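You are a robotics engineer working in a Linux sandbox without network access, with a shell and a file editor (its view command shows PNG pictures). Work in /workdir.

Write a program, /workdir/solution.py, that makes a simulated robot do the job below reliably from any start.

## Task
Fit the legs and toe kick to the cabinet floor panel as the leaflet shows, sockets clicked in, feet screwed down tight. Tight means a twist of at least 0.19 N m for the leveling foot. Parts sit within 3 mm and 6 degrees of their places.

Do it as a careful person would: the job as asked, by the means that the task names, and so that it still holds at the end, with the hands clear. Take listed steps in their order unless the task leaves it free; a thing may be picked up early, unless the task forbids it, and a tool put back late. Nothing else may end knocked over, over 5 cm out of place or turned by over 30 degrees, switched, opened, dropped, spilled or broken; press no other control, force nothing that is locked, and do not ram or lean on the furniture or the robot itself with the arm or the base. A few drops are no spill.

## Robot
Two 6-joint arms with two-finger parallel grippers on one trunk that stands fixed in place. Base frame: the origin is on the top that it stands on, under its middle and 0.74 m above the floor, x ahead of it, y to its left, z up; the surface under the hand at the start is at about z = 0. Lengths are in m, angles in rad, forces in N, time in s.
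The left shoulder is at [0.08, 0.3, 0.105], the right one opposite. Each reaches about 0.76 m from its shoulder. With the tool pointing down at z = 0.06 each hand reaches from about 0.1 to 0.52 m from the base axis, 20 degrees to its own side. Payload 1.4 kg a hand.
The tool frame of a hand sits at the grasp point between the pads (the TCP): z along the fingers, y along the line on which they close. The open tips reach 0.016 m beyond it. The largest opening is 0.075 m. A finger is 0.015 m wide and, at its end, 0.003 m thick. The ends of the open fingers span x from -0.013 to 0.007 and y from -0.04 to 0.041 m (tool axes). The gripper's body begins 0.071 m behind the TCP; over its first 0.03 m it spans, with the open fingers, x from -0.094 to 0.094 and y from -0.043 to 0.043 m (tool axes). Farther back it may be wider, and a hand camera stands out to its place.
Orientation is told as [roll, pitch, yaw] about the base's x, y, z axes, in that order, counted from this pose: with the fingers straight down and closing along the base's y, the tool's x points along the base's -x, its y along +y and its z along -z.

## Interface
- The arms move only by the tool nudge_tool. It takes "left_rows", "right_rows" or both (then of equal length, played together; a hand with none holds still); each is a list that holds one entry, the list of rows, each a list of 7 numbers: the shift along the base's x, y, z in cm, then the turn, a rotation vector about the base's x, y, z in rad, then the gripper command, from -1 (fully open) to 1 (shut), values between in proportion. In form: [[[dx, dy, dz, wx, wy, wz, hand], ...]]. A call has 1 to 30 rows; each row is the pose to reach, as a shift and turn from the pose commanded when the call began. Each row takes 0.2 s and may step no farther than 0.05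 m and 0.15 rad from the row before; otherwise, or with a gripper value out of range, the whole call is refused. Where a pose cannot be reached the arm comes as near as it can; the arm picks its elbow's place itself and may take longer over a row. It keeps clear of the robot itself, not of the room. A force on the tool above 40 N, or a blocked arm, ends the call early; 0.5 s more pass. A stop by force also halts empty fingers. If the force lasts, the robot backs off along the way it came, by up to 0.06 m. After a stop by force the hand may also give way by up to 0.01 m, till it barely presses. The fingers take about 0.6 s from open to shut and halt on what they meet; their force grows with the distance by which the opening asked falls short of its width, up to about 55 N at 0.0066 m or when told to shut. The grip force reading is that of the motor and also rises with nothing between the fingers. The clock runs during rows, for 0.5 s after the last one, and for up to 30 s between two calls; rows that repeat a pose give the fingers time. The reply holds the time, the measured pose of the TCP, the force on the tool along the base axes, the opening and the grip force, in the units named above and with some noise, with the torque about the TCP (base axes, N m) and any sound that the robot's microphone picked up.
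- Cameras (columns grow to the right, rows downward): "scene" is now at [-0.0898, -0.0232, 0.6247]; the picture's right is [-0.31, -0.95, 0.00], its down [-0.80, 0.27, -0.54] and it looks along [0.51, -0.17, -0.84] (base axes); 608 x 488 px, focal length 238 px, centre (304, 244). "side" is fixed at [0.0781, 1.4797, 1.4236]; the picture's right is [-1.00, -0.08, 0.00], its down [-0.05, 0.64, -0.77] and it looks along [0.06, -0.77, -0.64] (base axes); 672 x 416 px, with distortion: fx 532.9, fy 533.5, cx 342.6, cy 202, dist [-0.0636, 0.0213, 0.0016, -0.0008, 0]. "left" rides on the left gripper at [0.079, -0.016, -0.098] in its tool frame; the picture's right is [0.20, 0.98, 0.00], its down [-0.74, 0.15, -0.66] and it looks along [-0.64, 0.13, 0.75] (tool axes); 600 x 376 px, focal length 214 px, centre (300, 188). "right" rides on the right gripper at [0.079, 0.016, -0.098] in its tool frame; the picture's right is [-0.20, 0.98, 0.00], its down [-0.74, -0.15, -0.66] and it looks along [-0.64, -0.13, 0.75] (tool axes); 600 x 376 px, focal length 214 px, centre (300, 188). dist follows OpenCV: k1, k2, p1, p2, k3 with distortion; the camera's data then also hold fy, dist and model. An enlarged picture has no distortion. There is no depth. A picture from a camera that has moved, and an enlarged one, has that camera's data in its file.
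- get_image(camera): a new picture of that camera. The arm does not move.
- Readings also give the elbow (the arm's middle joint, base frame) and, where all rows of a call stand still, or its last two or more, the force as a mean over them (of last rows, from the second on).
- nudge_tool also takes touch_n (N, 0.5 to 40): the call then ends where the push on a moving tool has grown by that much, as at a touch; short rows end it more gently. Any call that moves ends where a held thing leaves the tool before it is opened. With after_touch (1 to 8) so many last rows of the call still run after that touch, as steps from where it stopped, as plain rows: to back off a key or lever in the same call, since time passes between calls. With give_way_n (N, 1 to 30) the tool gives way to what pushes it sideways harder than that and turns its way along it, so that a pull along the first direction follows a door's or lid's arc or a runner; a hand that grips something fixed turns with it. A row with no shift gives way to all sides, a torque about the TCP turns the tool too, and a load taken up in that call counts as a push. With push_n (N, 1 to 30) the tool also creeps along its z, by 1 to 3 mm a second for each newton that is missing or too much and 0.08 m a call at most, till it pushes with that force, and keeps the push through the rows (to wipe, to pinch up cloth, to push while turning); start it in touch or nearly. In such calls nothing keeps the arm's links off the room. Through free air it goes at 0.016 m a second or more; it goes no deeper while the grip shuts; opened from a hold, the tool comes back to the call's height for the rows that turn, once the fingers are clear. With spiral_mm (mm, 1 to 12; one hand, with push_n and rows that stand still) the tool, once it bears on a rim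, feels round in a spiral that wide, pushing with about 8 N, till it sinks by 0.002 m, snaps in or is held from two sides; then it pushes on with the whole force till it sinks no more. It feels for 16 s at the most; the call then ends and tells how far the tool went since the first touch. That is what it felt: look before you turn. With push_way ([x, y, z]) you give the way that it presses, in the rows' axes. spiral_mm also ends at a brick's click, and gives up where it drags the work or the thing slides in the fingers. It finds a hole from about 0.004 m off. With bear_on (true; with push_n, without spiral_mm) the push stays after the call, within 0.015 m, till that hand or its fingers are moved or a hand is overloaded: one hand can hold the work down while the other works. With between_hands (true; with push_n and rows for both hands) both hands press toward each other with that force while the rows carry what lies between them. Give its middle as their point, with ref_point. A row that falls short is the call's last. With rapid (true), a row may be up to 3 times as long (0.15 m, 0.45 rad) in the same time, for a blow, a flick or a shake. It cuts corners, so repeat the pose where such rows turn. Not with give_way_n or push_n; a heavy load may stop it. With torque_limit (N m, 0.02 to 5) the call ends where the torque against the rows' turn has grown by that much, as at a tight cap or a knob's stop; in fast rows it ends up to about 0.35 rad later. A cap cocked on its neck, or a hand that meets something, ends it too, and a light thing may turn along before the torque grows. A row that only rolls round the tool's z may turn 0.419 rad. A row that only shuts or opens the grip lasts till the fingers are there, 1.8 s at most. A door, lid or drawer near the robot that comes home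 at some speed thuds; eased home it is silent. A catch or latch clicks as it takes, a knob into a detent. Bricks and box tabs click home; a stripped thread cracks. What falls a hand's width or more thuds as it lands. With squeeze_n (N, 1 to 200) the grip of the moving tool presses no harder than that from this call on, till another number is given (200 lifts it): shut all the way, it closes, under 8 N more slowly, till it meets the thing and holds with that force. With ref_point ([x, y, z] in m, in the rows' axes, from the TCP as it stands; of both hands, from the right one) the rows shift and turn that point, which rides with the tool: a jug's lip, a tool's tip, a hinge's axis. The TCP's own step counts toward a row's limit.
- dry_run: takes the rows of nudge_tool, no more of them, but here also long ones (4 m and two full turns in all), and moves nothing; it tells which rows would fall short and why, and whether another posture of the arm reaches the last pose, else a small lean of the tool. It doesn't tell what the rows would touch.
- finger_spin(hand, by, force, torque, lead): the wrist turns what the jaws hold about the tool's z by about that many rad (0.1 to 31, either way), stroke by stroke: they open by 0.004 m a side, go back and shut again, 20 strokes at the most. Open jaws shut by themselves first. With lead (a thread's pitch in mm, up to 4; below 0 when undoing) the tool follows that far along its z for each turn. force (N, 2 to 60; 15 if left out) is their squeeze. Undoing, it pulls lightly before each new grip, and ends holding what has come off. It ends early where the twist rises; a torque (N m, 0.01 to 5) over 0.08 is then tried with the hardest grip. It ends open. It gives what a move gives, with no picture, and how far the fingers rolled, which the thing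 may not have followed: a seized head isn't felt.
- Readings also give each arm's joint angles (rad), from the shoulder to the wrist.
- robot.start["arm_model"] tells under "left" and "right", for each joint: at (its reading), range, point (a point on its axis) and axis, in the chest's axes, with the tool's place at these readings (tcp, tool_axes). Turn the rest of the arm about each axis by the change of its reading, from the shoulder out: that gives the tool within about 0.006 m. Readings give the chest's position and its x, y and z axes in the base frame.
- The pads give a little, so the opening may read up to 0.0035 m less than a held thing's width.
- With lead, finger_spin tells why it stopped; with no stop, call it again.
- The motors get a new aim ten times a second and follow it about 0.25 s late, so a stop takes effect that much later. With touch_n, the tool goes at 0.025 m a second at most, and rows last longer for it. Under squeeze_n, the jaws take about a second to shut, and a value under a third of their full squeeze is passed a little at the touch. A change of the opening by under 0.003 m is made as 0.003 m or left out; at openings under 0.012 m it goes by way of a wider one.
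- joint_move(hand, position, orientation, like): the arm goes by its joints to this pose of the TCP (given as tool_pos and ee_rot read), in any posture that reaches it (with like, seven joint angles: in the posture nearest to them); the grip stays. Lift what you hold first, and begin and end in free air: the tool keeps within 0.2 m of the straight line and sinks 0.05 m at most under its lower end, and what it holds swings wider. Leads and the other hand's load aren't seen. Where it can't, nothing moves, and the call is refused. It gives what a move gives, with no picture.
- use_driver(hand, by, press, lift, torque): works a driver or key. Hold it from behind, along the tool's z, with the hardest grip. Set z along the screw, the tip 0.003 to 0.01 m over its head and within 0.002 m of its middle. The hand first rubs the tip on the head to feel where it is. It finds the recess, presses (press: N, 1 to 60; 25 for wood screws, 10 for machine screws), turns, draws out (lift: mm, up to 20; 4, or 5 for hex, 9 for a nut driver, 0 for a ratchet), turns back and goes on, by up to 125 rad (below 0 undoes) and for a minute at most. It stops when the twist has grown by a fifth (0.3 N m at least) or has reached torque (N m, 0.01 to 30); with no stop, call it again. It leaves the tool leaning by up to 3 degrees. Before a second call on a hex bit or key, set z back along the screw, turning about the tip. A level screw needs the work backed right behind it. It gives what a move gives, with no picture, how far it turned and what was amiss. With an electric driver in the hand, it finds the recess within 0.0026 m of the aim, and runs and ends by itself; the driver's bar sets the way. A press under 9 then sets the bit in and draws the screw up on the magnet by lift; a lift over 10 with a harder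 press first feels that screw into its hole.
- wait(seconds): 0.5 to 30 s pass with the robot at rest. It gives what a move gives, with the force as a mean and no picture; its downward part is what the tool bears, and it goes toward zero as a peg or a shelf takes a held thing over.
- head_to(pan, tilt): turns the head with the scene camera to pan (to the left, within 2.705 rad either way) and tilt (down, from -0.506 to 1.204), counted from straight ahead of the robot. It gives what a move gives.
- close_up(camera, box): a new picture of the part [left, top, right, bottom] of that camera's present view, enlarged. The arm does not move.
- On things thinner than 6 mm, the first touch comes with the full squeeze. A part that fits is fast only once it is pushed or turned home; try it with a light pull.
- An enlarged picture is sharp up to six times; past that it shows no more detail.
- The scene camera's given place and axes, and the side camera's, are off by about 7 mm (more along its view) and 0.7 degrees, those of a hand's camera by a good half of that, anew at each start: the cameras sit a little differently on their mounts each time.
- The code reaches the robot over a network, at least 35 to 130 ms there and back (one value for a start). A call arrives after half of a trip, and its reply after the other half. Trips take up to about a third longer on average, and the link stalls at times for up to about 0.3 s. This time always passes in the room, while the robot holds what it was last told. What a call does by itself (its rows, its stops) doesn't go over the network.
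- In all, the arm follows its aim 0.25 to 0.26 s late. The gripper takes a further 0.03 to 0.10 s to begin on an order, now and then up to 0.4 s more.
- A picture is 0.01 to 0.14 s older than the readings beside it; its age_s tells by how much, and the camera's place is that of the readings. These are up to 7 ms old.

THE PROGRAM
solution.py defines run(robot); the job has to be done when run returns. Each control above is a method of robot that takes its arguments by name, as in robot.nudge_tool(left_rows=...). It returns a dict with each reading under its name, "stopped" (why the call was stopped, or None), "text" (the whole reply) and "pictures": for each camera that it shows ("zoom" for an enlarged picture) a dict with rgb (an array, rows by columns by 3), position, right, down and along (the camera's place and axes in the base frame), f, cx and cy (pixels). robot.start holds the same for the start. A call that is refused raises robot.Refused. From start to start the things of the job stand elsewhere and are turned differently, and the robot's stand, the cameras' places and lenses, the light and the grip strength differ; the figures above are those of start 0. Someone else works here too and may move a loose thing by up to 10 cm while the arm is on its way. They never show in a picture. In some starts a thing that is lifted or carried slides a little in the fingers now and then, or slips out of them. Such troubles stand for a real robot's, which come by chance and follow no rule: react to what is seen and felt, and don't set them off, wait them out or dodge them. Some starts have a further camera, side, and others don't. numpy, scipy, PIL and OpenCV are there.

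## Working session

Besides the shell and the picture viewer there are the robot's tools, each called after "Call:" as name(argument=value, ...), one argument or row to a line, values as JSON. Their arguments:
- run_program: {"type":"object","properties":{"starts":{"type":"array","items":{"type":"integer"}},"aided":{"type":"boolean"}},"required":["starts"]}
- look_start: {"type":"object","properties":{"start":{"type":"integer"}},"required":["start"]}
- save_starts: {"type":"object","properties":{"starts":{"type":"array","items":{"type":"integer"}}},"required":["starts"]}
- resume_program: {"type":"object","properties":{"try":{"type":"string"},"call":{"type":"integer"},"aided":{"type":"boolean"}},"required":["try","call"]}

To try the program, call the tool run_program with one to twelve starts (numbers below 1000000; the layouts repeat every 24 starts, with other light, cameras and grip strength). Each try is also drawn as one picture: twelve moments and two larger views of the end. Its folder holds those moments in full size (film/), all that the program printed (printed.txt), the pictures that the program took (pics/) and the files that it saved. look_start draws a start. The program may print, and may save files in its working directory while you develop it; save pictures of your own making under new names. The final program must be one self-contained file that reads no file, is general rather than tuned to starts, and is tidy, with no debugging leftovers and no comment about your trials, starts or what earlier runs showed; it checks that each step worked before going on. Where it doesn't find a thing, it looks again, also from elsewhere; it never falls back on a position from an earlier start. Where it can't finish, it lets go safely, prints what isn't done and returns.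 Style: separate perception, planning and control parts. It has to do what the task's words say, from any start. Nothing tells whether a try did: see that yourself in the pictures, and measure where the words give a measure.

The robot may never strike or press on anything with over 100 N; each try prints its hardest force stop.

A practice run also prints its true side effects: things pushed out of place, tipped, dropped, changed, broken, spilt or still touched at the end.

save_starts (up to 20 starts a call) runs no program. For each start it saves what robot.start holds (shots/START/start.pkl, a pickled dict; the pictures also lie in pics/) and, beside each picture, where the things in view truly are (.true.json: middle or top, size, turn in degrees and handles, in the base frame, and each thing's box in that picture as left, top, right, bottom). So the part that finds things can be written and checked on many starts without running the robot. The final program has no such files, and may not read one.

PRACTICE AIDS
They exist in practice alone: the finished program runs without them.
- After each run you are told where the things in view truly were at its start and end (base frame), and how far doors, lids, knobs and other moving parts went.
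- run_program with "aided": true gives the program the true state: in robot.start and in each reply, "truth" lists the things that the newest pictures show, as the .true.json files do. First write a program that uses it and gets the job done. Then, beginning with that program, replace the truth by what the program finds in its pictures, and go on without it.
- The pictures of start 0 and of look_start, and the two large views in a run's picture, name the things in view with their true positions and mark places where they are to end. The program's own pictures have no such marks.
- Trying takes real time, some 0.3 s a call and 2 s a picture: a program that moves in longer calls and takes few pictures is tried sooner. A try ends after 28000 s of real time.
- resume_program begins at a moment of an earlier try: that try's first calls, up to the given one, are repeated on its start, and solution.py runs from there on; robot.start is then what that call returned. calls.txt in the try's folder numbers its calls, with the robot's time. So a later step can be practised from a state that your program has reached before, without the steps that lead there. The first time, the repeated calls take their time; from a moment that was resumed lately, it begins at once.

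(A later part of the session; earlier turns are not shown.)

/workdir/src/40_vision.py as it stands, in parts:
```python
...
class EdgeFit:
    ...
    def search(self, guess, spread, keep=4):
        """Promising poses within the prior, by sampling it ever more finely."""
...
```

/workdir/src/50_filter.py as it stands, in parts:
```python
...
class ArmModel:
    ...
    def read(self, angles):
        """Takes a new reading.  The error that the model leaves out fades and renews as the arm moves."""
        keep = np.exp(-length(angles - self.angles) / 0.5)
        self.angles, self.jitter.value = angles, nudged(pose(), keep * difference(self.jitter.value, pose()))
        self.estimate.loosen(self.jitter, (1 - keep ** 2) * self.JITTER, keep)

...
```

View /workdir/runs/071_start1091/film.png

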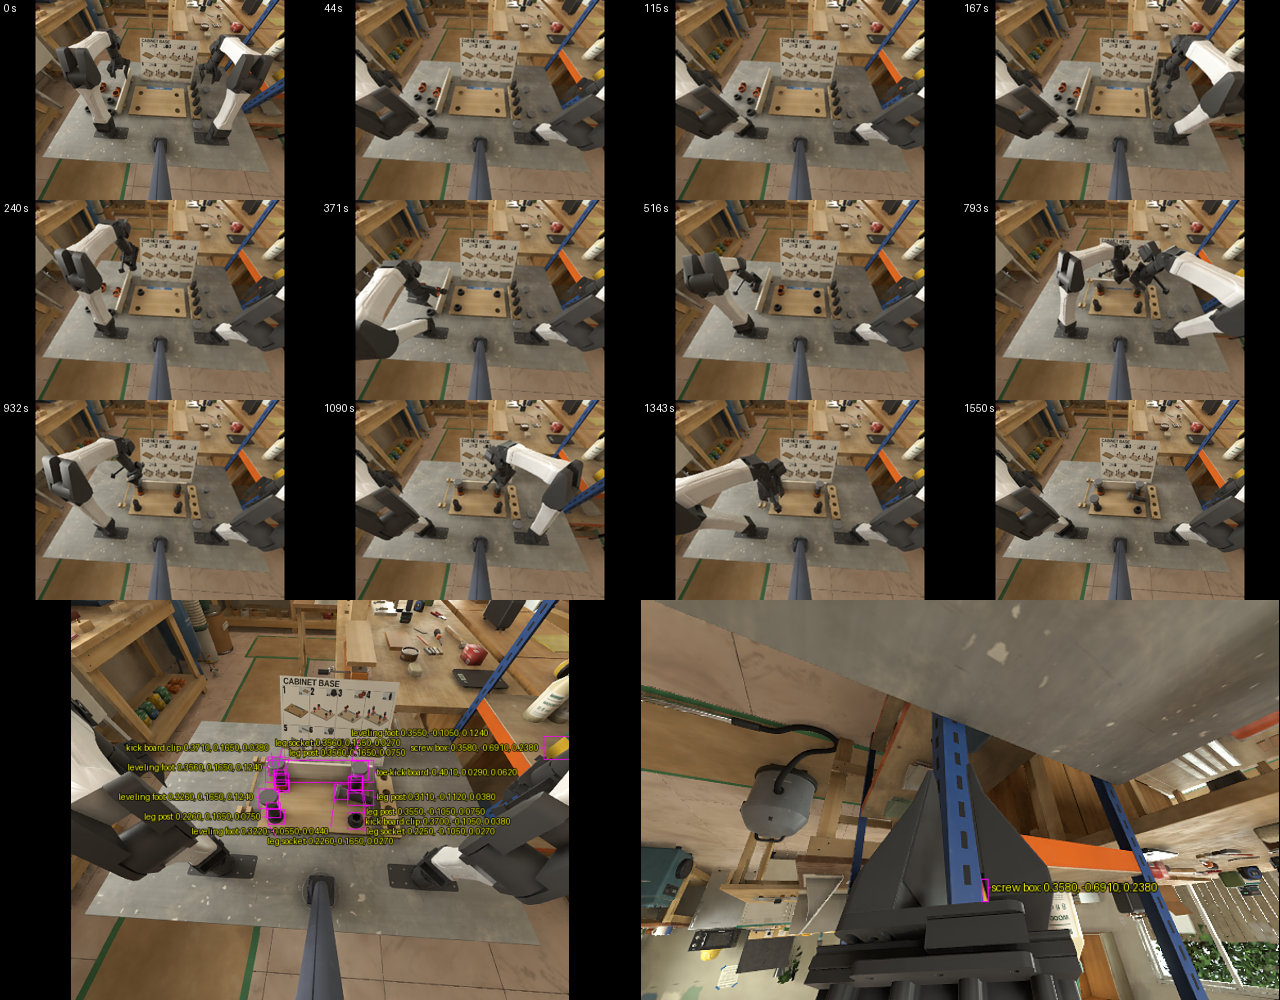

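```bash
cd /workdir; sed -n 1821,1922p runs/071_start1091/out.txt | cut -c1-215
```

```text
[764 2177s] CARRY right leveling foot [ 0.12 -0.22  0.  ] [ 0.22 -0.1   0.11] True 8.50744066517763 [ 0. 30.  0.]
[765 2179s]   move left t 1367.6 tool [247.4 159.9 194.3] lead [120 -55 157  -2 146 291] F [-1.6, 0.3, -2.4] T [0.02, -0.03, 0.01] w 0.072  
[766 2181s]   move left t 1370.0 tool [189.5 453.9 200.3] lead [1378  148  -94    6   82  633] F [2.2, -1.7, 1.3] T [0.01, 0.11, 0.09] w 0.072  
[767 2185s]   move right t 1372.5 tool [ 162.6 -231.7   89.6] lead [-1212  -220  -381   -53    66  -425] F [2.6, -1.6, 1.1] T [-0.01, -0.08, 0.1] w 0.0748  
[768 2186s]   move right t 1373.5 tool [ 129.4 -221.5   77.3] lead [-30 -61 -86  14 126  92] F [0.3, 0.0, 2.3] T [-0.07, -0.11, -0.06] w 0.0748  
[769 2187s]     track leveling foot q 0.59 n 57 s 10.8 d 0.20 [ 125 -221   -2] True 
[769 2187s]     track leg post q 0.72 n 85 s 13.8 d 0.23 [ 222 -103   24] True 
[770 2188s]     track leveling foot q 0.65 n 56 s 2.1 d 0.20 [ 124 -222    0] True 
[774 2190s]   move right t 1377.4 tool [ 124.5 -221.1   70.7] lead [  3  -5 -27  49  10  22] F [-0.2, -0.6, 2.1] T [-0.04, 0.1, 0.0] w 0.0748  
[775 2191s]     track leveling foot q 0.55 n 55 s 3.6 d 0.19 [ 124 -222    0] True 
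[776 2194s]   move right t 1380.6 tool [ 125.2 -221.3   42.7] lead [  0 -58 -60 113  -6  -7] F [0.7, 1.9, 1.9] T [-0.03, 0.09, -0.07] w 0.0748  
[776 2194s] pick miss [ 1.15  0.25  1.8  11.36 -4.14 -2.38] [ 0.02 -0.54  1.21 -4.69  0.54 -2.47]
[777 2196s]   move right t 1382.3 tool [ 125.  -221.    42.6] lead [ 3  6  3 -8  0  1] F [0.3, -0.3, 2.4] T [0.02, -0.05, -0.02] w 0.0529  
[777 2196s] gripped 0.0529 0.054
[778 2197s]   move right t 1383.5 tool [ 124.5 -221.2   78.2] lead [   3   78   93 -174    0    4] F [-0.1, -0.3, -3.2] T [0.07, -0.11, 0.0] w 0.0529  
[779 2201s]   move right t 1385.6 tool [ 127.  -172.   117.1] lead [  25  302  -12   -4  177 -616] F [3.3, 2.3, 1.2] T [-0.04, -0.07, 0.1] w 0.0529  
[780 2203s]   move right t 1387.2 tool [ 186.7 -150.8  184.1] lead [ 131   77  205   -9   92 -441] F [1.4, 1.3, -0.8] T [-0.05, -0.08, 0.1] w 0.0529  
[781 2204s]   move right t 1388.4 tool [ 231.8 -118.6  214.4] lead [-102 -117  154   53   -7 -429] F [-3.2, -1.4, -3.5] T [-0.03, 0.03, 0.05] w 0.0529  
[782 2205s]   move right t 1389.2 tool [ 224.3 -108.   196.2] lead [-34  -5 -90  48  36   6] F [0.2, -1.2, 2.2] T [-0.13, 0.11, -0.05] w 0.0529  
[783 2206s]     track leveling foot q 0.76 n 49 s 18.0 d 0.16 [ 225 -104  159] True 
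[783 2206s]     track leveling foot q 0.61 n 77 s 6.2 d 0.24 [ 353 -107  104] True 
[784 2208s]     track leveling foot q 0.60 n 49 s 0.6 d 0.16 [ 225 -104  160] True 
[785 2212s]   move right t 1393.0 tool [ 221.8 -105.   169.7] lead [ -72  -15  -34   34 -113  -73] F [2.4, 0.2, 0.6] T [-0.08, 0.03, 0.04] w 0.0529  
[786 2215s]   move right t 1396.2 tool [ 222.4 -104.1  172.2] lead [  0  -6  13 -14  -5   2] F [0.4, -0.6, 0.8] T [-0.07, 0.08, 0.02] w 0.0529  
[787 2216s]     track leveling foot q 0.73 n 49 s 2.3 d 0.16 [ 223 -103  135] True 
[787 2217s]     track leveling foot q 0.69 n 78 s 4.3 d 0.22 [ 354 -107  104] True 
[788 2218s]     track leveling foot q 0.63 n 49 s 0.6 d 0.16 [ 223 -103  136] True 
[789 2223s]   move right t 1400.2 tool [224.3 -99.1 168.8] lead [ -8   0 -21  37   8  -9] F [2.2, 1.5, 5.2] T [-0.16, 0.06, -0.03] w 0.0529  
[789 2223s]    at [  2.33   6.37   3.4   34.65 -11.16   2.75]
[790 2227s]   move right t 1401.6 tool [223.8 -98.9 167.6] lead [-11 -19  48 -33   3 -11] F [-1.3, -2.9, 4.2] T [0.09, 0.0, 0.06] w 0.0529  
[790 2227s]    at [1.34 5.55 2.2  7.87 3.42 1.3 ]
[791 2240s]   move right t 1407.0 tool [ 221.  -107.   160.8] lead [27 21 -3  6 44 35] F [3.6, 1.7, 2.6] T [0.09, 0.09, 0.02] w 0.0529  
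[791 2240s]    at [ -2.02  -3.38  -4.68 -16.05  17.43   3.74]
[792 2244s]   move right t 1408.4 tool [ 224.2 -101.7  155.5] lead [  1  17 -35  90  62   5] F [2.4, 0.5, 3.8] T [-0.09, 0.03, 0.0] w 0.0529  
[793 2249s]   move right t 1410.6 tool [ 222.9 -102.8  153.3] lead [ 7 -3  9 -9 11 10] F [0.7, 0.1, 6.4] T [0.08, 0.01, 0.06] w 0.0529  
[793 2249s]    true None
[793 2249s]    true None
[794 2252s]   move right t 1411.8 tool [ 223.  -101.5  154.3] lead [ 2 21 32 39 86  2] F [0.4, -0.2, 2.6] T [0.08, 0.04, 0.05] w 0.0529  
[795 2255s]   move right t 1412.9 tool [223.1 -98.5 154.6] lead [-9  3 14 21 37 -5] F [-1.4, -0.7, -0.7] T [0.16, -0.07, 0.09] w 0.0529  
[795 2255s]    pushed 7 [ 0.93  6.6   4.2  25.07 -4.39  6.71] 
[796 2256s]     track leveling foot q 0.74 n 49 s 0.9 d 0.16 [224 -97 118] True 
[796 2256s]     track leveling foot q 0.66 n 80 s 2.4 d 0.21 [ 353 -107  104] True 
[797 2258s]     track leveling foot q 0.59 n 49 s 1.4 d 0.16 [224 -96 118] True 
[797 2258s]    at [  2.32   6.91 -10.44  33.44  -9.37  12.74]
[798 2261s]   move right t 1414.6 tool [223.4 -97.8 173.9] lead [  5  -1  81 -68  23  11] F [-3.7, -2.1, -4.5] T [0.12, -0.06, 0.08] w 0.0529  
[799 2262s]     track leveling foot q 0.72 n 49 s 0.6 d 0.16 [225 -97 137] True 
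[799 2262s]     track leveling foot q 0.61 n 80 s 3.9 d 0.22 [ 354 -107  105] True 
[800 2263s]     track leveling foot q 0.61 n 49 s 1.5 d 0.16 [224 -96 137] True 
[801 2268s]   move right t 1418.4 tool [ 221.3 -103.8  177.2] lead [  1  11   5 -27 -25  -8] F [2.7, 0.8, 5.3] T [-0.24, 0.13, -0.01] w 0.0529  
[802 2273s]   move right t 1421.6 tool [ 223.4 -103.   176.8] lead [ 6  6 11 -5  7  7] F [1.6, 0.4, 6.8] T [-0.33, 0.04, -0.07] w 0.0529  
[803 2279s]   move right t 1424.6 tool [ 222.8 -101.1  176. ] lead [ 1 10 16 -6 18  3] F [2.1, 0.1, 8.9] T [-0.35, 0.13, -0.03] w 0.0529  
[804 2280s]     track leveling foot q 0.74 n 50 s 0.6 d 0.16 [224 -99 139] True 
[804 2280s]     track leveling foot q 0.67 n 80 s 3.2 d 0.23 [ 354 -107  104] True 
[805 2282s]     track leveling foot q 0.59 n 49 s 0.8 d 0.16 [224 -99 140] True 
[806 2290s]   move right t 1428.6 tool [222.4 -96.  173.8] lead [  5  25 -12  38  63   3] F [0.6, 1.1, 12.4] T [-0.41, 0.21, -0.05] w 0.0529  
[806 2290s]    at [  0.6   11.13   8.61  72.27 -14.22   5.52]
[807 2293s]   move right t 1429.9 tool [222.8 -89.8 173.2] lead [-41 -11  89 -32  36 -38] F [0.0, 0.3, 3.2] T [0.17, 0.02, 0.03] w 0.0529  
[807 2293s]    at [ 0.34 15.65  7.89 27.91  3.08  7.24]
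[808 2306s]   move right t 1435.3 tool [ 222.  -100.4  175.2] lead [43 38  5 19 73 55] F [-0.9, 1.7, 4.8] T [0.04, 0.02, 0.03] w 0.0529  
[808 2306s]    at [-0.02  5.04  9.9  27.99 -8.63 10.19]
[808 2306s]    at [-0.02  5.04  9.9  27.99 -8.63 10.19]
[809 2308s]   move right t 1436.3 tool [222.4 -99.4 176.6] lead [ 1 20 16 43 79  8] F [-1.8, 0.9, -1.6] T [0.1, -0.03, -0.02] w 0.0529  
[810 2309s]     track leveling foot q 0.64 n 49 s 3.4 d 0.16 [223 -98 140] True 
[810 2309s]     track leveling foot q 0.64 n 80 s 1.3 d 0.23 [ 354 -108  104] True 
[811 2310s]     track leveling foot q 0.59 n 49 s 0.3 d 0.16 [223 -98 140] True 
[812 2317s]   move right t 1440.1 tool [ 219.6 -105.2  176. ] lead [ 20  15 -18  -5   9  18] F [0.9, -2.3, 12.3] T [-0.54, 0.17, 0.04] w 0.0529  
[813 2321s]   move right t 1443.0 tool [ 224.9 -110.   156.8] lead [  8 -14   2  -5 -11   4] F [1.6, 1.7, 2.6] T [-0.05, 0.11, -0.08] w 0.0529  
[814 2325s]   move right t 1446.2 tool [ 221.1 -107.   163.2] lead [ -6   5  22 -31   4  -1] F [4.3, -1.3, 2.8] T [-0.08, 0.11, 0.04] w 0.0529  
[815 2326s]     track leveling foot q 0.64 n 49 s 2.3 d 0.16 [ 221 -107  128] True 
[815 2326s]     track leveling foot q 0.66 n 80 s 4.3 d 0.21 [ 354 -107  104] True 
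[816 2328s]     track leveling foot q 0.54 n 50 s 0.2 d 0.16 [ 221 -107  128] True 
[817 2334s]   move right t 1450.4 tool [221.2 -99.4 174.5] lead [ 12  29 -11  19  58  13] F [0.7, -0.8, 11.1] T [-0.49, 0.22, -0.01] w 0.0529  
[817 2334s]    at [ -1.25   7.7   10.32  52.16 -11.12   4.58]
[818 2337s]   move right t 1451.8 tool [221.5 -96.3 173.4] lead [-27  -6  66 -52  12 -26] F [-3.2, -1.0, 1.7] T [0.03, 0.02, -0.02] w 0.0529  
[818 2337s]    at [-1.43  9.5   9.14 16.63  2.68  3.89]
[819 2344s]   move right t 1457.2 tool [ 216.1 -116.7  156.3] lead [ 39   3 -10 -24   3  51] F [1.4, 0.7, -0.6] T [0.02, 0.09, 0.08] w 0.0529  
[819 2344s]    at [ -8.19 -14.16  -8.   -75.24  42.87   3.87]
[820 2347s]   move right t 1458.7 tool [ 224.4 -106.5  150.9] lead [ -7  15 -61 104  34  -6] F [4.5, -2.5, 7.7] T [-0.36, 0.09, 0.08] w 0.0529  
[821 2352s]   move right t 1460.9 tool [ 221.7 -110.9  143.6] lead [  9   0  -3 -30 -31  10] F [0.0, -0.7, 4.9] T [-0.08, 0.0, -0.02] w 0.0529  
[821 2352s]    true None
[821 2352s]    true None
[822 2355s]   move right t 1462.1 tool [ 221.6 -109.8  144.8] lead [ 2 18 20 23 48  4] F [-0.3, 1.1, 2.4] T [-0.1, 0.06, -0.13] w 0.0529  
[823 2357s]   move right t 1463.1 tool [ 223.  -112.   146.3] lead [22  5  1 -5  6 25] F [2.5, 3.3, 0.5] T [-0.04, -0.01, -0.05] w 0.0529  
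[823 2357s]    pushed 7 [  0.06  -7.33  -3.09 -15.75   2.94   0.14] 
[824 2359s]   move right t 1464.3 tool [ 222.9 -111.6  146.7] lead [  1 -10   1   1  -8   0] F [1.6, 1.4, 0.1] T [-0.11, -0.03, -0.01] w 0.075  
[825 2360s]   move right t 1465.5 tool [ 222.1 -111.7  185.6] lead [   1  -12  156 -144   -9    0] F [-3.5, -1.0, -4.7] T [0.02, -0.11, -0.01] w 0.075  
[826 2361s]     track leveling foot q 0.22 n 60 s 5.0 d 0.19 [ 225 -104  114] False 
[826 2361s]     track leveling foot q 0.65 n 78 s 2.1 d 0.23 [ 354 -108  104] True 
[827 2362s]     track leveling foot q 0.11 n 61 s 0.5 d 0.19 [ 223 -105  113] False 
[827 2362s] FITTED leveling foot [-0.   -0.    0.    0.04 -0.04  0.03] 
[828 2367s]   move right t 1472.5 tool [209.3 -94.3 215.7] lead [-392  -80  293  -38   22 3140] F [-1.2, -1.3, -3.5] T [0.02, -0.05, -0.06] w 0.072  
[829 2367s]   move right t 1473.5 tool [ 223.9 -105.   175.8] lead [ 31 -99 -65 -25 -63 178] F [-0.6, 3.1, 2.7] T [0.07, -0.05, -0.05] w 0.072  
[830 2368s]     track floor panel q 0.91 n 62 s 0.9 d 0.33 [300  29   0] True 
[830 2368s]     track leveling foot q 0.01 n 86 s 3.6 d 0.17 [ 223 -104  113] False 
[830 2368s]     track leveling foot q 0.62 n 36 s 3.9 d 0.18 [ 353 -109  104] True 
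[830 2368s]     track leg post q 0.06 n 83 s 0.8 d 0.24 [ 221 -105   23] False 
[830 2369s]     track leg socket q 0.79 n 64 s 2.5 d 0.26 [ 222 -105    7] True 
[830 2369s]     track leveling foot q 0.64 n 97 s 2.8 d 0.40 [359 162 104] True 
[831 2370s]     track leveling foot q 0.03 n 86 s 2.5 d 0.17 [ 222 -105  113] False 
[832 2371s]   move right t 1475.6 tool [ 221.7 -109.2  155.3] lead [  0  22 -89  64   9  -5] F [-0.4, 1.9, 2.6] T [-0.02, 0.08, -0.07] w 0.072  
[833 2372s]   move right t 1477.0 tool [ 222.9 -109.9  154.6] lead [ 1  9  2 -9  6 -3] F [0.0, 1.3, 1.1] T [-0.05, 0.04, -0.04] w 0.0  
[833 2372s] SETBACK the fingers missed the foot 
```

```bash
cd /workdir/dev; cat > x.py <<'F'
import glob,re,numpy as np
rows=[];chk=[]
for f in sorted(glob.glob('../runs/0[5-7]*/out.txt')):
    L=open(f).read().split('\n'); kind=None; ev=[]
    for i,l in enumerate(L):
        m=re.search(r'CARRY \w+ ([a-z ]+) \[.*(True|False) [\d.]+ (\[.*\])',l)
        if m: kind=m[1]; ev=[]; g=m[3]
        m=re.search(r'pushed (\d+) \[(.*)\]',l)
        if m: ev.append(('P%s'%m[1],np.round(np.array(m[2].split(),float)[:3],1).tolist()))
        m=re.search(r'   at \[(.*)\]',l)
        if m: ev.append(('a',round(float(m[1].split()[2]),1)))
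        m=re.search(r'FITTED ([a-z ]+) ',l)
        if m:
            if m[1]=='leveling foot': rows.append((f[8:-8],l.split()[0],g,ev))
            if 'board' not in m[1] or 'clip' in m[1]:
                j=i-1; res=[]
                while j>0 and ' move ' not in L[j]:
                    if 'track '+m[1] in L[j]: res.append(re.search(r'(q [\d.]+ n \d+|None).*?(d [\d.]+)?.*?(True|False|$)',L[j]).group(0)[:60] if 'None' in L[j] else (re.search(r'q ([\d.]+)',L[j])[1],re.search(r' d ([\d.]+)',L[j])[1],'True' in L[j]))
                    j-=1
                chk.append((f[8:-8],l.split()[0],m[1],res[::-1]))
print(len(rows))
for r in rows:
    P=[e for e in r[3] if e[0][0]=='P']
    if len(P)!=1 or P[0][1][2]>2.5 or np.hypot(*P[0][1][:2])>3.5 or len(r[3])>5: print(r)
print(len(chk))
for c in chk:
    near=[r for r in c[3] if isinstance(r,str) or float(r[1])<0.205]
    if not any(r[2] is True for r in near if not isinstance(r,str)): print(c)
F
python x.py | cut -c1-330
```

```text
216
('050_start114', '[758', '[-23.51 -23.51 -87.75]', [('a', 0.3), ('a', 0.1), ('a', -0.4), ('a', -0.4), ('a', -7.5), ('a', -7.5), ('a', -7.5), ('P7', [-0.9, 1.0, 0.3])])
('050_start119', '[461', '[-12.21 -17.44 -69.25]', [('a', 0.5), ('a', -0.8), ('a', -0.2), ('a', -0.2), ('a', -6.2), ('a', -6.2), ('a', -6.2), ('P7', [-1.6, 0.0, 0.5])])
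('050_start119', '[670', '[ -1.75 -19.95  -9.9 ]', [('a', 0.2), ('a', -0.7), ('a', -0.2), ('a', -0.2), ('a', -6.2), ('a', -6.2), ('a', -6.2), ('P7', [-1.2, -0.3, 0.2])])
('050_start120', '[615', '[-15.69 -27.18 -58.57]', [('a', -0.8), ('a', -1.7), ('a', -1.2), ('a', -1.2), ('a', -0.5), ('a', -1.3), ('a', -1.3), ('a', -1.3), ('a', -0.6), ('a', -1.6), ('a', -1.1), ('a', -1.1), ('a', -0.6), ('a', -1.6), ('a', -1.1), ('a', -1.1), ('a', 0.1), ('a', -0.8), ('a', -13.3), ('P7', [-0.0, -0.6, -0.5])])
('050_start121', '[789', '[ -33.87  -15.79 -126.41]', [('a', 0.8), ('a', -0.8), ('a', -0.8), ('a', -0.8), ('a', 0.8), ('a', -0.6), ('a', -0.8), ('a', -0.8), ('a', 1.2), ('a', -0.7), ('a', -0.7), ('a', -0.7), ('a', 0.9), ('a', -0.9), ('a', -1.1), ('a', -1.1), ('a', -6.8), ('a', -6.8), ('a', -6.8), ('P7', [-1.1, 0.0, 0.4])])
('050_start123', '[826', '[ -5.24 -29.69 -19.54]', [('a', 1.1), ('a', -0.2), ('a', -0.4), ('a', -0.4), ('a', 1.2), ('a', -0.4), ('a', -0.9), ('a', -0.9), ('a', -5.8), ('a', -5.8), ('a', -5.8), ('P7', [-0.3, 0.0, 0.7])])
('052_start120', '[718', '[ -2.62 -29.92  -9.77]', [('a', 0.2), ('a', -0.3), ('a', -0.2), ('a', -0.2), ('a', 0.5), ('a', -0.2), ('a', -0.6), ('a', -0.6), ('a', 0.1), ('a', -0.4), ('a', -11.2), ('P7', [-0.4, -0.0, 0.0])])
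('052_start126', '[674', '[  2.62 -29.92   9.77]', [('a', 1.1), ('a', 0.6), ('a', 0.6), ('a', 0.6), ('a', -8.2), ('a', -8.2), ('a', -8.2), ('P7', [-0.2, -0.0, 0.7])])
('052_start127', '[866', '[  8.72  18.71 -49.48]', [('a', 0.5), ('a', -0.3), ('a', -0.6), ('a', -0.6), ('a', -8.2), ('a', -8.2), ('a', -8.2), ('P7', [-0.0, 2.4, 0.6])])
('052_start128', '[816', '[ -24.37   -8.87 -138.22]', [('a', 0.7), ('a', -1.0), ('a', -0.0), ('a', -0.0), ('a', -6.9), ('a', -6.9), ('a', -6.9), ('P7', [-0.6, 1.0, 0.9])])
('052_start129', '[524', '[ -19.17  -13.42 -108.72]', [('a', -0.4), ('a', -1.2), ('a', -1.2), ('a', -1.2), ('a', -8.6), ('a', -8.6), ('a', -8.6), ('P7', [-0.8, -0.9, -0.6])])
('052_start131', '[432', '[ 10.47 -39.07  28.76]', [('a', -0.3), ('a', -2.4), ('a', -2.5), ('P7', [4.8, 7.7, 14.2]), ('a', 0.4), ('a', 0.1), ('a', -2.8), ('a', -2.1), ('a', -2.1), ('a', -4.8), ('a', -14.4), ('a', -14.4), ('P7', [0.4, -1.4, -0.6])])
('052_start131', '[779', '[ 0. 30.  0.]', [('a', 2.4), ('a', 1.3), ('a', 1.6), ('a', 1.6), ('a', 2.5), ('a', 1.4), ('a', 1.4), ('a', 1.4), ('a', 2.3), ('a', 1.1), ('a', 1.1), ('a', 1.1), ('a', 1.9), ('a', 1.3), ('a', 1.0), ('a', 1.0), ('a', 2.2), ('a', 1.3), ('a', -6.2), ('P7', [5.4, -1.8, 2.2])])
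('053_start133', '[755', '[-20.91 -24.92 -78.04]', [('a', -1.2), ('a', -1.5), ('a', -1.4), ('a', -1.4), ('a', -5.1), ('a', -5.1), ('a', -5.1), ('P7', [-0.4, -0.6, -0.6])])
('053_start135', '[775', '[  0. -20.   0.]', [('a', 0.1), ('a', -0.7), ('a', -0.5), ('a', -0.5), ('a', -6.6), ('a', -6.6), ('a', -6.6), ('P7', [-1.5, 0.2, -0.1])])
('053_start136', '[603', '[-15.69 -15.69 -89.  ]', [('a', -0.4), ('a', -2.0), ('a', -1.4), ('a', -1.4), ('a', -6.5), ('a', -6.5), ('a', -6.5), ('P7', [-1.3, -0.4, 0.4])])
('053_start136', '[708', '[ -6.98 -19.18 -39.59]', [('a', -0.6), ('a', -1.9), ('a', -1.5), ('a', -1.5), ('a', -1.0), ('a', -1.7), ('a', -10.0), ('P7', [-0.4, -1.0, -0.7])])
('053_start138', '[706', '[ -1.75 -19.95  -9.9 ]', [('a', -0.1), ('a', -0.9), ('a', -0.7), ('a', -0.7), ('a', 0.3), ('a', -0.5), ('a', -0.6), ('a', -0.6), ('a', -8.2), ('a', -8.2), ('a', -8.2), ('P7', [1.1, -1.3, -0.3])])
('058_start147', '[494', '[-26.11 -21.91 -97.45]', [('a', 0.3), ('a', -0.9), ('a', -0.7), ('a', -0.7), ('a', 0.4), ('a', -0.6), ('a', -12.8), ('P7', [-0.9, 1.2, -0.1])])
('058_start149', '[718', '[ -8.72 -18.71 -49.48]', [('a', 0.3), ('a', -1.2), ('a', -0.6), ('a', -0.6), ('a', -7.3), ('a', -7.3), ('a', -7.3), ('P7', [-0.8, 0.2, 0.3])])
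('058_start155', '[775', '[ 0. 30.  0.]', [('a', 2.2), ('a', 1.4), ('a', 1.4), ('a', 1.4), ('a', 2.2), ('a', 1.2), ('a', 1.5), ('a', 1.5), ('a', 2.5), ('a', 1.5), ('a', -5.7), ('P7', [5.4, -0.4, 3.0])])
('071_start1055', '[567', '[ -19.17  -13.42 -108.72]', [('a', 0.6), ('a', -0.3), ('a', -0.0), ('a', -0.0), ('a', -7.0), ('a', -7.0), ('a', -7.0), ('P7', [-0.8, 1.1, 0.6])])
('071_start1091', '[483', '[ 10.47 -39.07  28.76]', [('a', 1.1), ('a', -1.6), ('a', -1.4), ('a', -1.4), ('a', 0.8), ('a', -1.6), ('a', -15.3), ('P7', [-0.5, 0.7, 0.7])])
('071_start1091', '[827', '[ 0. 30.  0.]', [('a', 3.4), ('a', 2.2), ('a', -4.7), ('P7', [0.9, 6.6, 4.2]), ('a', -10.4), ('a', 8.6), ('a', 7.9), ('a', 9.9), ('a', 9.9), ('a', 10.3), ('a', 9.1), ('a', -8.0), ('P7', [0.1, -7.3, -3.1])])
('071_start183', '[615', '[  1.75 -19.95   9.9 ]', [('a', 0.9), ('a', 0.0), ('a', 0.2), ('a', 0.2), ('a', -6.9), ('a', -6.9), ('a', -6.9), ('P7', [-0.4, -0.3, 0.7])])
('071_start184', '[728', '[ -3.49 -19.8  -19.8 ]', [('a', -0.2), ('a', -1.5), ('a', -1.5), ('a', -1.5), ('a', -0.4), ('a', -1.4), ('a', -1.1), ('a', -1.1), ('a', -0.5), ('a', -1.5), ('a', -0.3), ('a', -0.3), ('a', -6.5), ('a', -6.5), ('a', -6.5), ('P7', [-0.8, -0.1, -0.1])])
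788
('050_start112', '[343', 'leg post', [('0.68', '0.24', True)])
('050_start112', '[369', 'leg post', [('0.73', '0.24', True), ('0.72', '0.29', True)])
('050_start112', '[396', 'leg post', [('0.72', '0.24', True), ('0.61', '0.29', True)])
('050_start112', '[440', 'leg post', [('0.69', '0.24', True), ('0.67', '0.28', True)])
('050_start113', '[207', 'leg socket', [('0.85', '0.21', True), ('0.76', '0.25', True)])
('050_start113', '[315', 'leg post', [('0.63', '0.24', True)])
('050_start113', '[343', 'leg post', [('0.66', '0.24', True), ('0.70', '0.28', True)])
('050_start113', '[371', 'leg post', [('0.73', '0.24', True), ('0.62', '0.28', True)])
('050_start113', '[405', 'leg post', [('0.69', '0.25', True), ('0.62', '0.40', True)])
('050_start114', '[276', 'leg post', [('0.68', '0.23', True)])
('050_start114', '[306', 'leg post', [('0.75', '0.23', True), ('0.65', '0.30', True)])
('050_start114', '[333', 'leg post', [('0.69', '0.23', True), ('0.51', '0.30', True)])
('050_start114', '[376', 'leg post', [('0.72', '0.23', True), ('0.69', '0.28', True)])
('050_start115', '[318', 'leg post', [('0.63', '0.24', True)])
('050_start115', '[346', 'leg post', [('0.73', '0.24', True), ('0.73', '0.28', True)])
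('050_start115', '[374', 'leg post', [('0.68', '0.24', True)])
('050_start115', '[408', 'leg post', [('0.66', '0.24', True), ('0.65', '0.40', True)])
('050_start116', '[394', 'leg post', [('0.58', '0.23', True)])
('050_start116', '[422', 'leg post', [('0.69', '0.23', True), ('0.73', '0.29', True)])
('050_start116', '[451', 'leg post', [('0.67', '0.23', True), ('0.56', '0.28', True)])
('050_start116', '[491', 'leg post', [('0.64', '0.24', True), ('0.53', '0.32', True), ('0.51', '0.42', True)])
('050_start117', '[324', 'leg post', [('0.61', '0.24', True)])
('050_start117', '[353', 'leg post', [('0.71', '0.25', True), ('0.71', '0.28', True)])
('050_start117', '[381', 'leg post', [('0.62', '0.24', True)])
('050_start117', '[418', 'leg post', [('0.68', '0.25', True)])
('050_start118', '[126', 'leg socket', [('0.82', '0.21', True), ('0.73', '0.36', True)])
('050_start118', '[224', 'leg socket', [('0.82', '0.21', True), ('0.76', '0.27', True)])
('050_start118', '[362', 'leg post', [('0.68', '0.24', True)])
('050_start118', '[392', 'leg post', [('0.67', '0.25', True), ('0.74', '0.29', True)])
('050_start118', '[420', 'leg post', [('0.71', '0.25', True)])
('050_start118', '[457', 'leg post', [('0.70', '0.25', True), ('0.65', '0.41', True)])
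('050_start119', '[291', 'leg post', [('0.73', '0.24', True)])
('050_start119', '[319', 'leg post', [('0.68', '0.23', True), ('0.70', '0.27', True)])
('050_start119', '[347', 'leg post', [('0.70', '0.24', True), ('0.60', '0.29', True)])
('050_start119', '[386', 'leg post', [('0.65', '0.25', True)])
('050_start120', '[302', 'leg post', [('0.68', '0.21', True)])
('050_start120', '[332', 'leg post', [('0.70', '0.23', True), ('0.71', '0.28', True)])
('050_start120', '[361', 'leg post', [('0.72', '0.23', True)])
('050_start120', '[403', 'leg post', [('0.62', '0.23', True)])
('050_start121', '[291', 'leg post', [('0.59', '0.24', True)])
('050_start121', '[321', 'leg post', [('0.66', '0.23', True), ('0.68', '0.29', True)])
('050_start121', '[349', 'leg post', [('0.62', '0.23', True)])
('050_start121', '[379', 'leg post', [('0.63', '0.23', True), ('0.60', '0.40', True)])
('050_start122', '[333', 'leg post', [('0.70', '0.23', True)])
('050_start122', '[362', 'leg post', [('0.74', '0.23', True), ('0.72', '0.29', True)])
('050_start122', '[390', 'leg post', [('0.71', '0.22', True), ('0.61', '0.28', True)])
('050_start122', '[431', 'leg post', [('0.69', '0.24', True), ('0.64', '0.28', True)])
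('050_start123', '[304', 'leg post', [('0.67', '0.24', True)])
('050_start123', '[334', 'leg post', [('0.67', '0.23', True), ('0.72', '0.29', True)])
('050_start123', '[363', 'leg post', [('0.71', '0.23', True)])
('050_start123', '[390', 'leg post', [('0.73', '0.23', True), ('0.60', '0.41', True)])
('052_start112', '[274', 'leg post', [('0.65', '0.24', True)])
('052_start112', '[303', 'leg post', [('0.72', '0.24', True), ('0.72', '0.29', True)])
('052_start112', '[331', 'leg post', [('0.75', '0.24', True), ('0.60', '0.30', True)])
('052_start112', '[369', 'leg post', [('0.69', '0.24', True), ('0.70', '0.28', True)])
('052_start120', '[316', 'leg post', [('0.71', '0.21', True)])
('052_start120', '[346', 'leg post', [('0.69', '0.23', True), ('0.72', '0.27', True)])
('052_start120', '[375', 'leg post', [('0.71', '0.23', True)])
('052_start120', '[415', 'leg post', [('0.65', '0.23', True)])
('052_start122', '[374', 'leg post', [('0.68', '0.23', True)])
('052_start122', '[403', 'leg post', [('0.72', '0.23', True), ('0.76', '0.27', True)])
('052_start122', '[431', 'leg post', [('0.71', '0.22', True), ('0.67', '0.28', True)])
('052_start122', '[473', 'leg post', [('0.69', '0.24', True), ('0.64', '0.28', True)])
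('052_start125', '[332', 'leg post', [('0.58', '0.23', True)])
('052_start125', '[361', 'leg post', [('0.66', '0.23', True), ('0.74', '0.29', True)])
('052_start125', '[392', 'leg post', [('0.69', '0.23', True), ('0.53', '0.29', True)])
('052_start125', '[432', 'leg post', [('0.62', '0.24', True), ('0.56', '0.30', True)])
('052_start126', '[316', 'leg post', [('0.58', '0.21', True)])
('052_start126', '[346', 'leg post', [('0.67', '0.23', True), ('0.70', '0.28', True)])
('052_start126', '[375', 'leg post', [('0.59', '0.22', True)])
('052_start126', '[405', 'leg post', [('0.63', '0.22', True), ('0.57', '0.39', True), ('0.51', '0.44', True)])
('052_start127', '[492', 'leg post', [('0.68', '0.23', True)])
('052_start127', '[522', 'leg post', [('0.71', '0.23', True), ('0.75', '0.28', True)])
('052_start127', '[550', 'leg post', [('0.71', '0.23', True)])
('052_start127', '[580', 'leg post', [('0.76', '0.23', True), ('0.64', '0.41', True)])
('052_start128', '[328', 'leg post', [('0.50', '0.23', True)])
('052_start128', '[357', 'leg post', [('0.66', '0.23', True), ('0.70', '0.28', True)])
('052_start128', '[387', 'leg post', [('0.65', '0.23', True), ('0.55', '0.28', True)])
('052_start128', '[430', 'leg post', [('0.61', '0.25', True), ('0.51', '0.32', True), ('0.62', '0.38', True), ('0.42', '0.43', True)])
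('052_start129', '[320', 'leg post', [('0.62', '0.23', True)])
('052_start129', '[350', 'leg post', [('0.67', '0.24', True), ('0.70', '0.29', True)])
('052_start129', '[378', 'leg post', [('0.70', '0.23', True), ('0.63', '0.28', True)])
('052_start129', '[418', 'leg post', [('0.68', '0.24', True), ('0.63', '0.28', True)])
('052_start130', '[269', 'leg post', [('0.69', '0.23', True)])
('052_start130', '[297', 'leg post', [('0.66', '0.24', True), ('0.73', '0.29', True)])
('052_start130', '[326', 'leg post', [('0.68', '0.23', True), ('0.61', '0.28', True)])
('052_start130', '[364', 'leg post', [('0.69', '0.24', True), ('0.64', '0.39', True)])
('052_start131', '[283', 'leg post', [('0.68', '0.23', True), ('0.69', '0.29', True), ('0.60', '0.39', True)])
('052_start131', '[312', 'leg post', [('0.67', '0.22', True), ('0.53', '0.27', True)])
('052_start131', '[338', 'leg post', [('0.70', '0.23', True), ('0.60', '0.30', True), ('0.52', '0.46', True)])
('052_start132', '[312', 'leg post', [('0.65', '0.23', True)])
('052_start132', '[340', 'leg post', [('0.66', '0.24', True), ('0.72', '0.28', True)])
('052_start132', '[368', 'leg post', [('0.67', '0.23', True), ('0.63', '0.28', True)])
('052_start132', '[405', 'leg post', [('0.69', '0.24', True), ('0.60', '0.40', True)])
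('053_start133', '[284', 'leg post', [('0.63', '0.23', True)])
('053_start133', '[312', 'leg post', [('0.65', '0.23', True), ('0.76', '0.28', True)])
('053_start133', '[340', 'leg post', [('0.70', '0.23', True), ('0.59', '0.28', True)])
('053_start133', '[380', 'leg post', [('0.65', '0.24', True), ('0.57', '0.32', True), ('0.61', '0.42', True)])
('053_start134', '[295', 'leg post', [('0.60', '0.24', True)])
('053_start134', '[323', 'leg post', [('0.63', '0.24', True), ('0.60', '0.38', True)])
('053_start134', '[351', 'leg post', [('0.70', '0.24', True), ('0.59', '0.28', True)])
('053_start134', '[386', 'leg post', [('0.69', '0.25', True), ('0.58', '0.41', True)])
('053_start135', '[304', 'leg post', [('0.58', '0.24', True)])
('053_start135', '[332', 'leg post', [('0.72', '0.23', True), ('0.68', '0.26', True)])
('053_start135', '[361', 'leg post', [('0.69', '0.23', True), ('0.55', '0.28', True)])
('053_start135', '[401', 'leg post', [('0.69', '0.24', True), ('0.51', '0.32', True), ('0.65', '0.38', True), ('0.47', '0.43', True)])
('053_start136', '[204', 'leg socket', [('0.83', '0.21', True), ('0.80', '0.36', True), ('0.72', '0.40', True)])
('053_start136', '[293', 'leg post', [('0.67', '0.25', True)])
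('053_start136', '[320', 'leg post', [('0.68', '0.25', True), ('0.73', '0.30', True), ('0.78', '0.31', True)])
('053_start136', '[350', 'leg post', [('0.72', '0.25', True), ('0.62', '0.31', True)])
('053_start136', '[390', 'leg post', [('0.71', '0.25', True), ('0.68', '0.29', True)])
('053_start137', '[242', 'leg socket', [('0.75', '0.21', True), ('0.78', '0.26', True)])
('053_start138', '[280', 'leg post', [('0.63', '0.23', True)])
('053_start138', '[310', 'leg post', [('0.77', '0.23', True), ('0.71', '0.29', True)])
('053_start138', '[338', 'leg post', [('0.69', '0.23', True), ('0.53', '0.29', True)])
('053_start138', '[390', 'leg post', [('0.65', '0.24', True), ('0.67', '0.29', True)])
('053_start139', '[221', 'leg socket', [('0.68', '0.21', True), ('0.67', '0.26', True)])
('053_start139', '[357', 'leg post', [('0.47', '0.24', True)])
('053_start139', '[387', 'leg post', [('0.64', '0.25', True), ('0.67', '0.29', True)])
('053_start139', '[416', 'leg post', [('0.57', '0.25', True)])
('053_start139', '[452', 'leg post', [('0.67', '0.25', True), ('0.53', '0.40', True)])
('053_start140', '[181', 'leg socket', [('0.86', '0.21', True), ('0.82', '0.27', True)])
('053_start140', '[286', 'leg post', [('0.63', '0.23', True)])
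('053_start140', '[316', 'leg post', [('0.72', '0.24', True), ('0.71', '0.30', True)])
('053_start140', '[345', 'leg post', [('0.68', '0.23', True), ('0.57', '0.30', True)])
('053_start140', '[384', 'leg post', [('0.68', '0.25', True), ('0.57', '0.33', True), ('0.54', '0.42', True)])
('053_start141', '[282', 'leg post', [('0.66', '0.24', True)])
('053_start141', '[312', 'leg post', [('0.71', '0.25', True), ('0.74', '0.28', True)])
('053_start141', '[340', 'leg post', [('0.71', '0.24', True)])
('053_start141', '[377', 'leg post', [('0.72', '0.25', True)])
('053_start142', '[366', 'leg post', [('0.60', '0.23', True)])
('053_start142', '[396', 'leg post', [('0.71', '0.24', True), ('0.65', '0.28', True)])
('053_start142', '[423', 'leg post', [('0.62', '0.24', True)])
('053_start142', '[459', 'leg post', [('0.67', '0.24', True), ('0.56', '0.40', True)])
('053_start144', '[333', 'leg post', [('0.56', '0.23', True)])
('053_start144', '[362', 'leg post', [('0.72', '0.23', True), ('0.66', '0.27', True)])
('053_start144', '[391', 'leg post', [('0.60', '0.23', True)])
('053_start144', '[431', 'leg post', [('0.65', '0.23', True)])
('058_start145', '[307', 'leg post', [('0.71', '0.23', True)])
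('058_start145', '[336', 'leg post', [('0.71', '0.23', True), ('0.74', '0.28', True)])
('058_start145', '[364', 'leg post', [('0.73', '0.23', True)])
('058_start145', '[394', 'leg post', [('0.71', '0.23', True), ('0.64', '0.39', True)])
('058_start146', '[157', 'leg socket', [('0.86', '0.21', True)])
('058_start146', '[241', 'leg socket', [('0.85', '0.21', True)])
('058_start146', '[366', 'leg post', [('0.61', '0.24', True)])
('058_start146', '[395', 'leg post', [('0.68', '0.23', True), ('0.69', '0.30', True), ('0.80', '0.30', True)])
('058_start146', '[425', 'leg post', [('0.71', '0.23', True), ('0.54', '0.28', True)])
('058_start146', '[466', 'leg post', [('0.63', '0.24', True), ('0.64', '0.28', True)])
('058_start147', '[301', 'leg post', [('0.69', '0.23', True)])
('058_start147', '[330', 'leg post', [('0.67', '0.23', True), ('0.72', '0.28', True)])
('058_start147', '[359', 'leg post', [('0.71', '0.22', True)])
('058_start147', '[396', 'leg post', [('0.68', '0.23', True), ('0.58', '0.31', True), ('0.64', '0.37', True), ('0.60', '0.42', True)])
('058_start148', '[170', 'leg socket', [('0.82', '0.21', True)])
('058_start148', '[286', 'leg post', [('0.56', '0.23', True)])
('058_start148', '[315', 'leg post', [('0.62', '0.23', True), ('0.62', '0.37', True)])
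('058_start148', '[343', 'leg post', [('0.69', '0.23', True), ('0.56', '0.28', True)])
('058_start148', '[379', 'leg post', [('0.66', '0.24', True), ('0.57', '0.40', True)])
('058_start149', '[313', 'leg post', [('0.59', '0.23', True)])
('058_start149', '[342', 'leg post', [('0.68', '0.23', True), ('0.73', '0.29', True)])
('058_start149', '[378', 'leg post', [('0.68', '0.23', True), ('0.56', '0.29', True)])
('058_start149', '[419', 'leg post', [('0.68', '0.24', True)])
('058_start150', '[264', 'leg post', [('0.59', '0.23', True)])
('058_start150', '[294', 'leg post', [('0.71', '0.23', True), ('0.75', '0.28', True)])
('058_start150', '[323', 'leg post', [('0.60', '0.23', True)])
('058_start150', '[351', 'leg post', [('0.64', '0.22', True), ('0.53', '0.39', True), ('0.53', '0.45', True)])
('058_start151', '[198', 'leg socket', [('0.79', '0.21', True), ('0.70', '0.29', True), ('0.70', '0.36', True)])
('058_start151', '[305', 'leg post', [('0.65', '0.25', True)])
('058_start151', '[332', 'leg post', [('0.74', '0.24', True), ('0.73', '0.27', True)])
('058_start151', '[362', 'leg post', [('0.63', '0.24', True)])
('058_start151', '[400', 'leg post', [('0.66', '0.25', True), ('0.51', '0.33', True), ('0.64', '0.38', True), ('0.53', '0.44', True)])
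('058_start152', '[328', 'leg post', [('0.68', '0.24', True)])
('058_start152', '[356', 'leg post', [('0.71', '0.23', True), ('0.64', '0.25', True)])
('058_start152', '[384', 'leg post', [('0.69', '0.23', True), ('0.64', '0.29', True)])
('058_start152', '[420', 'leg post', [('0.64', '0.25', True), ('0.62', '0.31', True)])
('058_start153', '[276', 'leg post', [('0.63', '0.23', True)])
('058_start153', '[305', 'leg post', [('0.75', '0.23', True), ('0.70', '0.29', True)])
('058_start153', '[333', 'leg post', [('0.67', '0.23', True), ('0.62', '0.28', True)])
('058_start153', '[377', 'leg post', [('0.70', '0.24', True), ('0.60', '0.31', True), ('0.57', '0.41', True)])
('058_start154', '[191', 'leg socket', [('0.81', '0.21', True), ('0.78', '0.26', True)])
('058_start154', '[294', 'leg post', [('0.67', '0.24', True)])
('058_start154', '[322', 'leg post', [('0.64', '0.25', True), ('0.78', '0.29', True)])
('058_start154', '[350', 'leg post', [('0.69', '0.24', True), ('0.63', '0.29', True)])
('058_start154', '[385', 'leg post', [('0.66', '0.25', True), ('0.65', '0.41', True)])
('058_start155', '[289', 'leg post', [('0.60', '0.23', True), ('0.68', '0.28', True), ('0.62', '0.40', True)])
('058_start155', '[317', 'leg post', [('0.66', '0.23', True), ('0.59', '0.27', True)])
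('058_start155', '[343', 'leg post', [('0.72', '0.23', True), ('0.59', '0.30', True), ('0.41', '0.46', True)])
('058_start155', '[775', 'leveling foot', [('0.65', '0.21', True), ('0.73', '0.36', True)])
('071_start1043', '[235', 'leg post', [('0.67', '0.21', True)])
('071_start1043', '[262', 'leg post', [('0.61', '0.24', True), ('0.72', '0.28', True), ('0.57', '0.41', True)])
('071_start1043', '[290', 'leg post', [('0.65', '0.23', True), ('0.54', '0.27', True)])
('071_start1043', '[315', 'leg post', [('0.71', '0.24', True), ('0.54', '0.31', True), ('0.37', '0.47', True)])
('071_start1043', '[732', 'leveling foot', [('0.64', '0.21', True), ('0.61', '0.25', True)])
('071_start1055', '[287', 'leg post', [('0.65', '0.24', True)])
('071_start1055', '[316', 'leg post', [('0.63', '0.23', True), ('0.72', '0.28', True)])
('071_start1055', '[345', 'leg post', [('0.65', '0.23', True), ('0.58', '0.28', True)])
('071_start1055', '[384', 'leg post', [('0.65', '0.25', True)])
('071_start1081', '[317', 'leg post', [('0.63', '0.24', True)])
('071_start1081', '[348', 'leg post', [('0.63', '0.24', True), ('0.65', '0.28', True)])
('071_start1081', '[378', 'leg post', [('0.64', '0.24', True)])
('071_start1081', '[410', 'leg post', [('0.67', '0.24', True), ('0.54', '0.40', True)])
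('071_start1083', '[325', 'leg post', [('0.58', '0.23', True)])
('071_start1083', '[354', 'leg post', [('0.70', '0.23', True), ('0.70', '0.26', True)])
('071_start1083', '[382', 'leg post', [('0.64', '0.23', True)])
('071_start1083', '[412', 'leg post', [('0.69', '0.23', True), ('0.60', '0.40', True)])
('071_start1091', '[305', 'leg post', [('0.59', '0.21', True)])
('071_start1091', '[332', 'leg post', [('0.59', '0.23', True), ('0.67', '0.29', True), ('0.57', '0.38', True)])
('071_start1091', '[361', 'leg post', [('0.68', '0.22', True), ('0.56', '0.27', True)])
('071_start1091', '[387', 'leg post', [('0.69', '0.23', True), ('0.56', '0.41', True)])
('071_start1091', '[827', 'leveling foot', [('0.22', '0.19', False), ('0.65', '0.23', True), ('0.11', '0.19', False)])
('071_start1099', '[315', 'leg post', [('0.60', '0.23', True)])
('071_start1099', '[344', 'leg post', [('0.68', '0.23', True), ('0.72', '0.27', True)])
('071_start1099', '[372', 'leg post', [('0.65', '0.23', True), ('0.55', '0.29', True)])
('071_start1099', '[405', 'leg post', [('0.66', '0.23', True), ('0.57', '0.39', True)])
('071_start171', '[307', 'leg post', [('0.51', '0.23', True)])
('071_start171', '[337', 'leg post', [('0.67', '0.23', True), ('0.72', '0.28', True)])
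('071_start171', '[364', 'leg post', [('0.60', '0.23', True)])
('071_start171', '[396', 'leg post', [('0.67', '0.23', True), ('0.58', '0.40', True)])
('071_start181', '[287', 'leg post', [('0.63', '0.23', True)])
('071_start181', '[317', 'leg post', [('0.63', '0.23', True), ('0.73', '0.28', True)])
('071_start181', '[345', 'leg post', [('0.69', '0.23', True), ('0.60', '0.28', True)])
('071_start181', '[390', 'leg post', [('0.65', '0.24', True), ('0.57', '0.29', True)])
('071_start182', '[299', 'leg post', [('0.57', '0.24', True)])
('071_start182', '[328', 'leg post', [('0.63', '0.24', True), ('0.62', '0.37', True)])
('071_start182', '[357', 'leg post', [('0.68', '0.24', True), ('0.57', '0.29', True)])
('071_start182', '[393', 'leg post', [('0.68', '0.25', True), ('0.59', '0.40', True)])
('071_start183', '[181', 'leg socket', [('0.70', '0.21', True), ('0.78', '0.25', True)])
('071_start183', '[290', 'leg post', [('0.63', '0.23', True)])
('071_start183', '[319', 'leg post', [('0.76', '0.23', True), ('0.70', '0.26', True)])
('071_start183', '[346', 'leg post', [('0.72', '0.23', True), ('0.59', '0.28', True)])
('071_start183', '[385', 'leg post', [('0.72', '0.24', True), ('0.55', '0.31', True), ('0.68', '0.37', True), ('0.55', '0.43', True)])
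('071_start184', '[330', 'leg post', [('0.62', '0.25', True)])
('071_start184', '[358', 'leg post', [('0.71', '0.24', True), ('0.74', '0.30', True)])
('071_start184', '[388', 'leg post', [('0.71', '0.25', True), ('0.57', '0.30', True)])
('071_start184', '[430', 'leg post', [('0.66', '0.24', True), ('0.64', '0.28', True)])
('071_start185', '[445', 'leg post', [('0.62', '0.23', True)])
('071_start185', '[475', 'leg post', [('0.75', '0.23', True), ('0.74', '0.29', True)])
('071_start185', '[503', 'leg post', [('0.72', '0.23', True), ('0.63', '0.28', True)])
('071_start185', '[541', 'leg post', [('0.74', '0.25', True)])
```

```bash
cd /workdir/dev; cat v.py | head -20; python v.py 071_start1091 3 783 787 796 799 804 810 815 826 830
```

```text
import sys; from ld import *
L=load(sys.argv[1]); ns=[int(a) for a in sys.argv[3:]]
P=[(e[0],list(e[3]['pictures'].values())[0]['rgb']) for e in L if e[1] in('get_image','close_up') and (not ns or e[0] in ns)]
c=int(sys.argv[2]); mont([p[1] for p in P],c,scale=min(1,2.7/c),labels=[p[0] for p in P])
```

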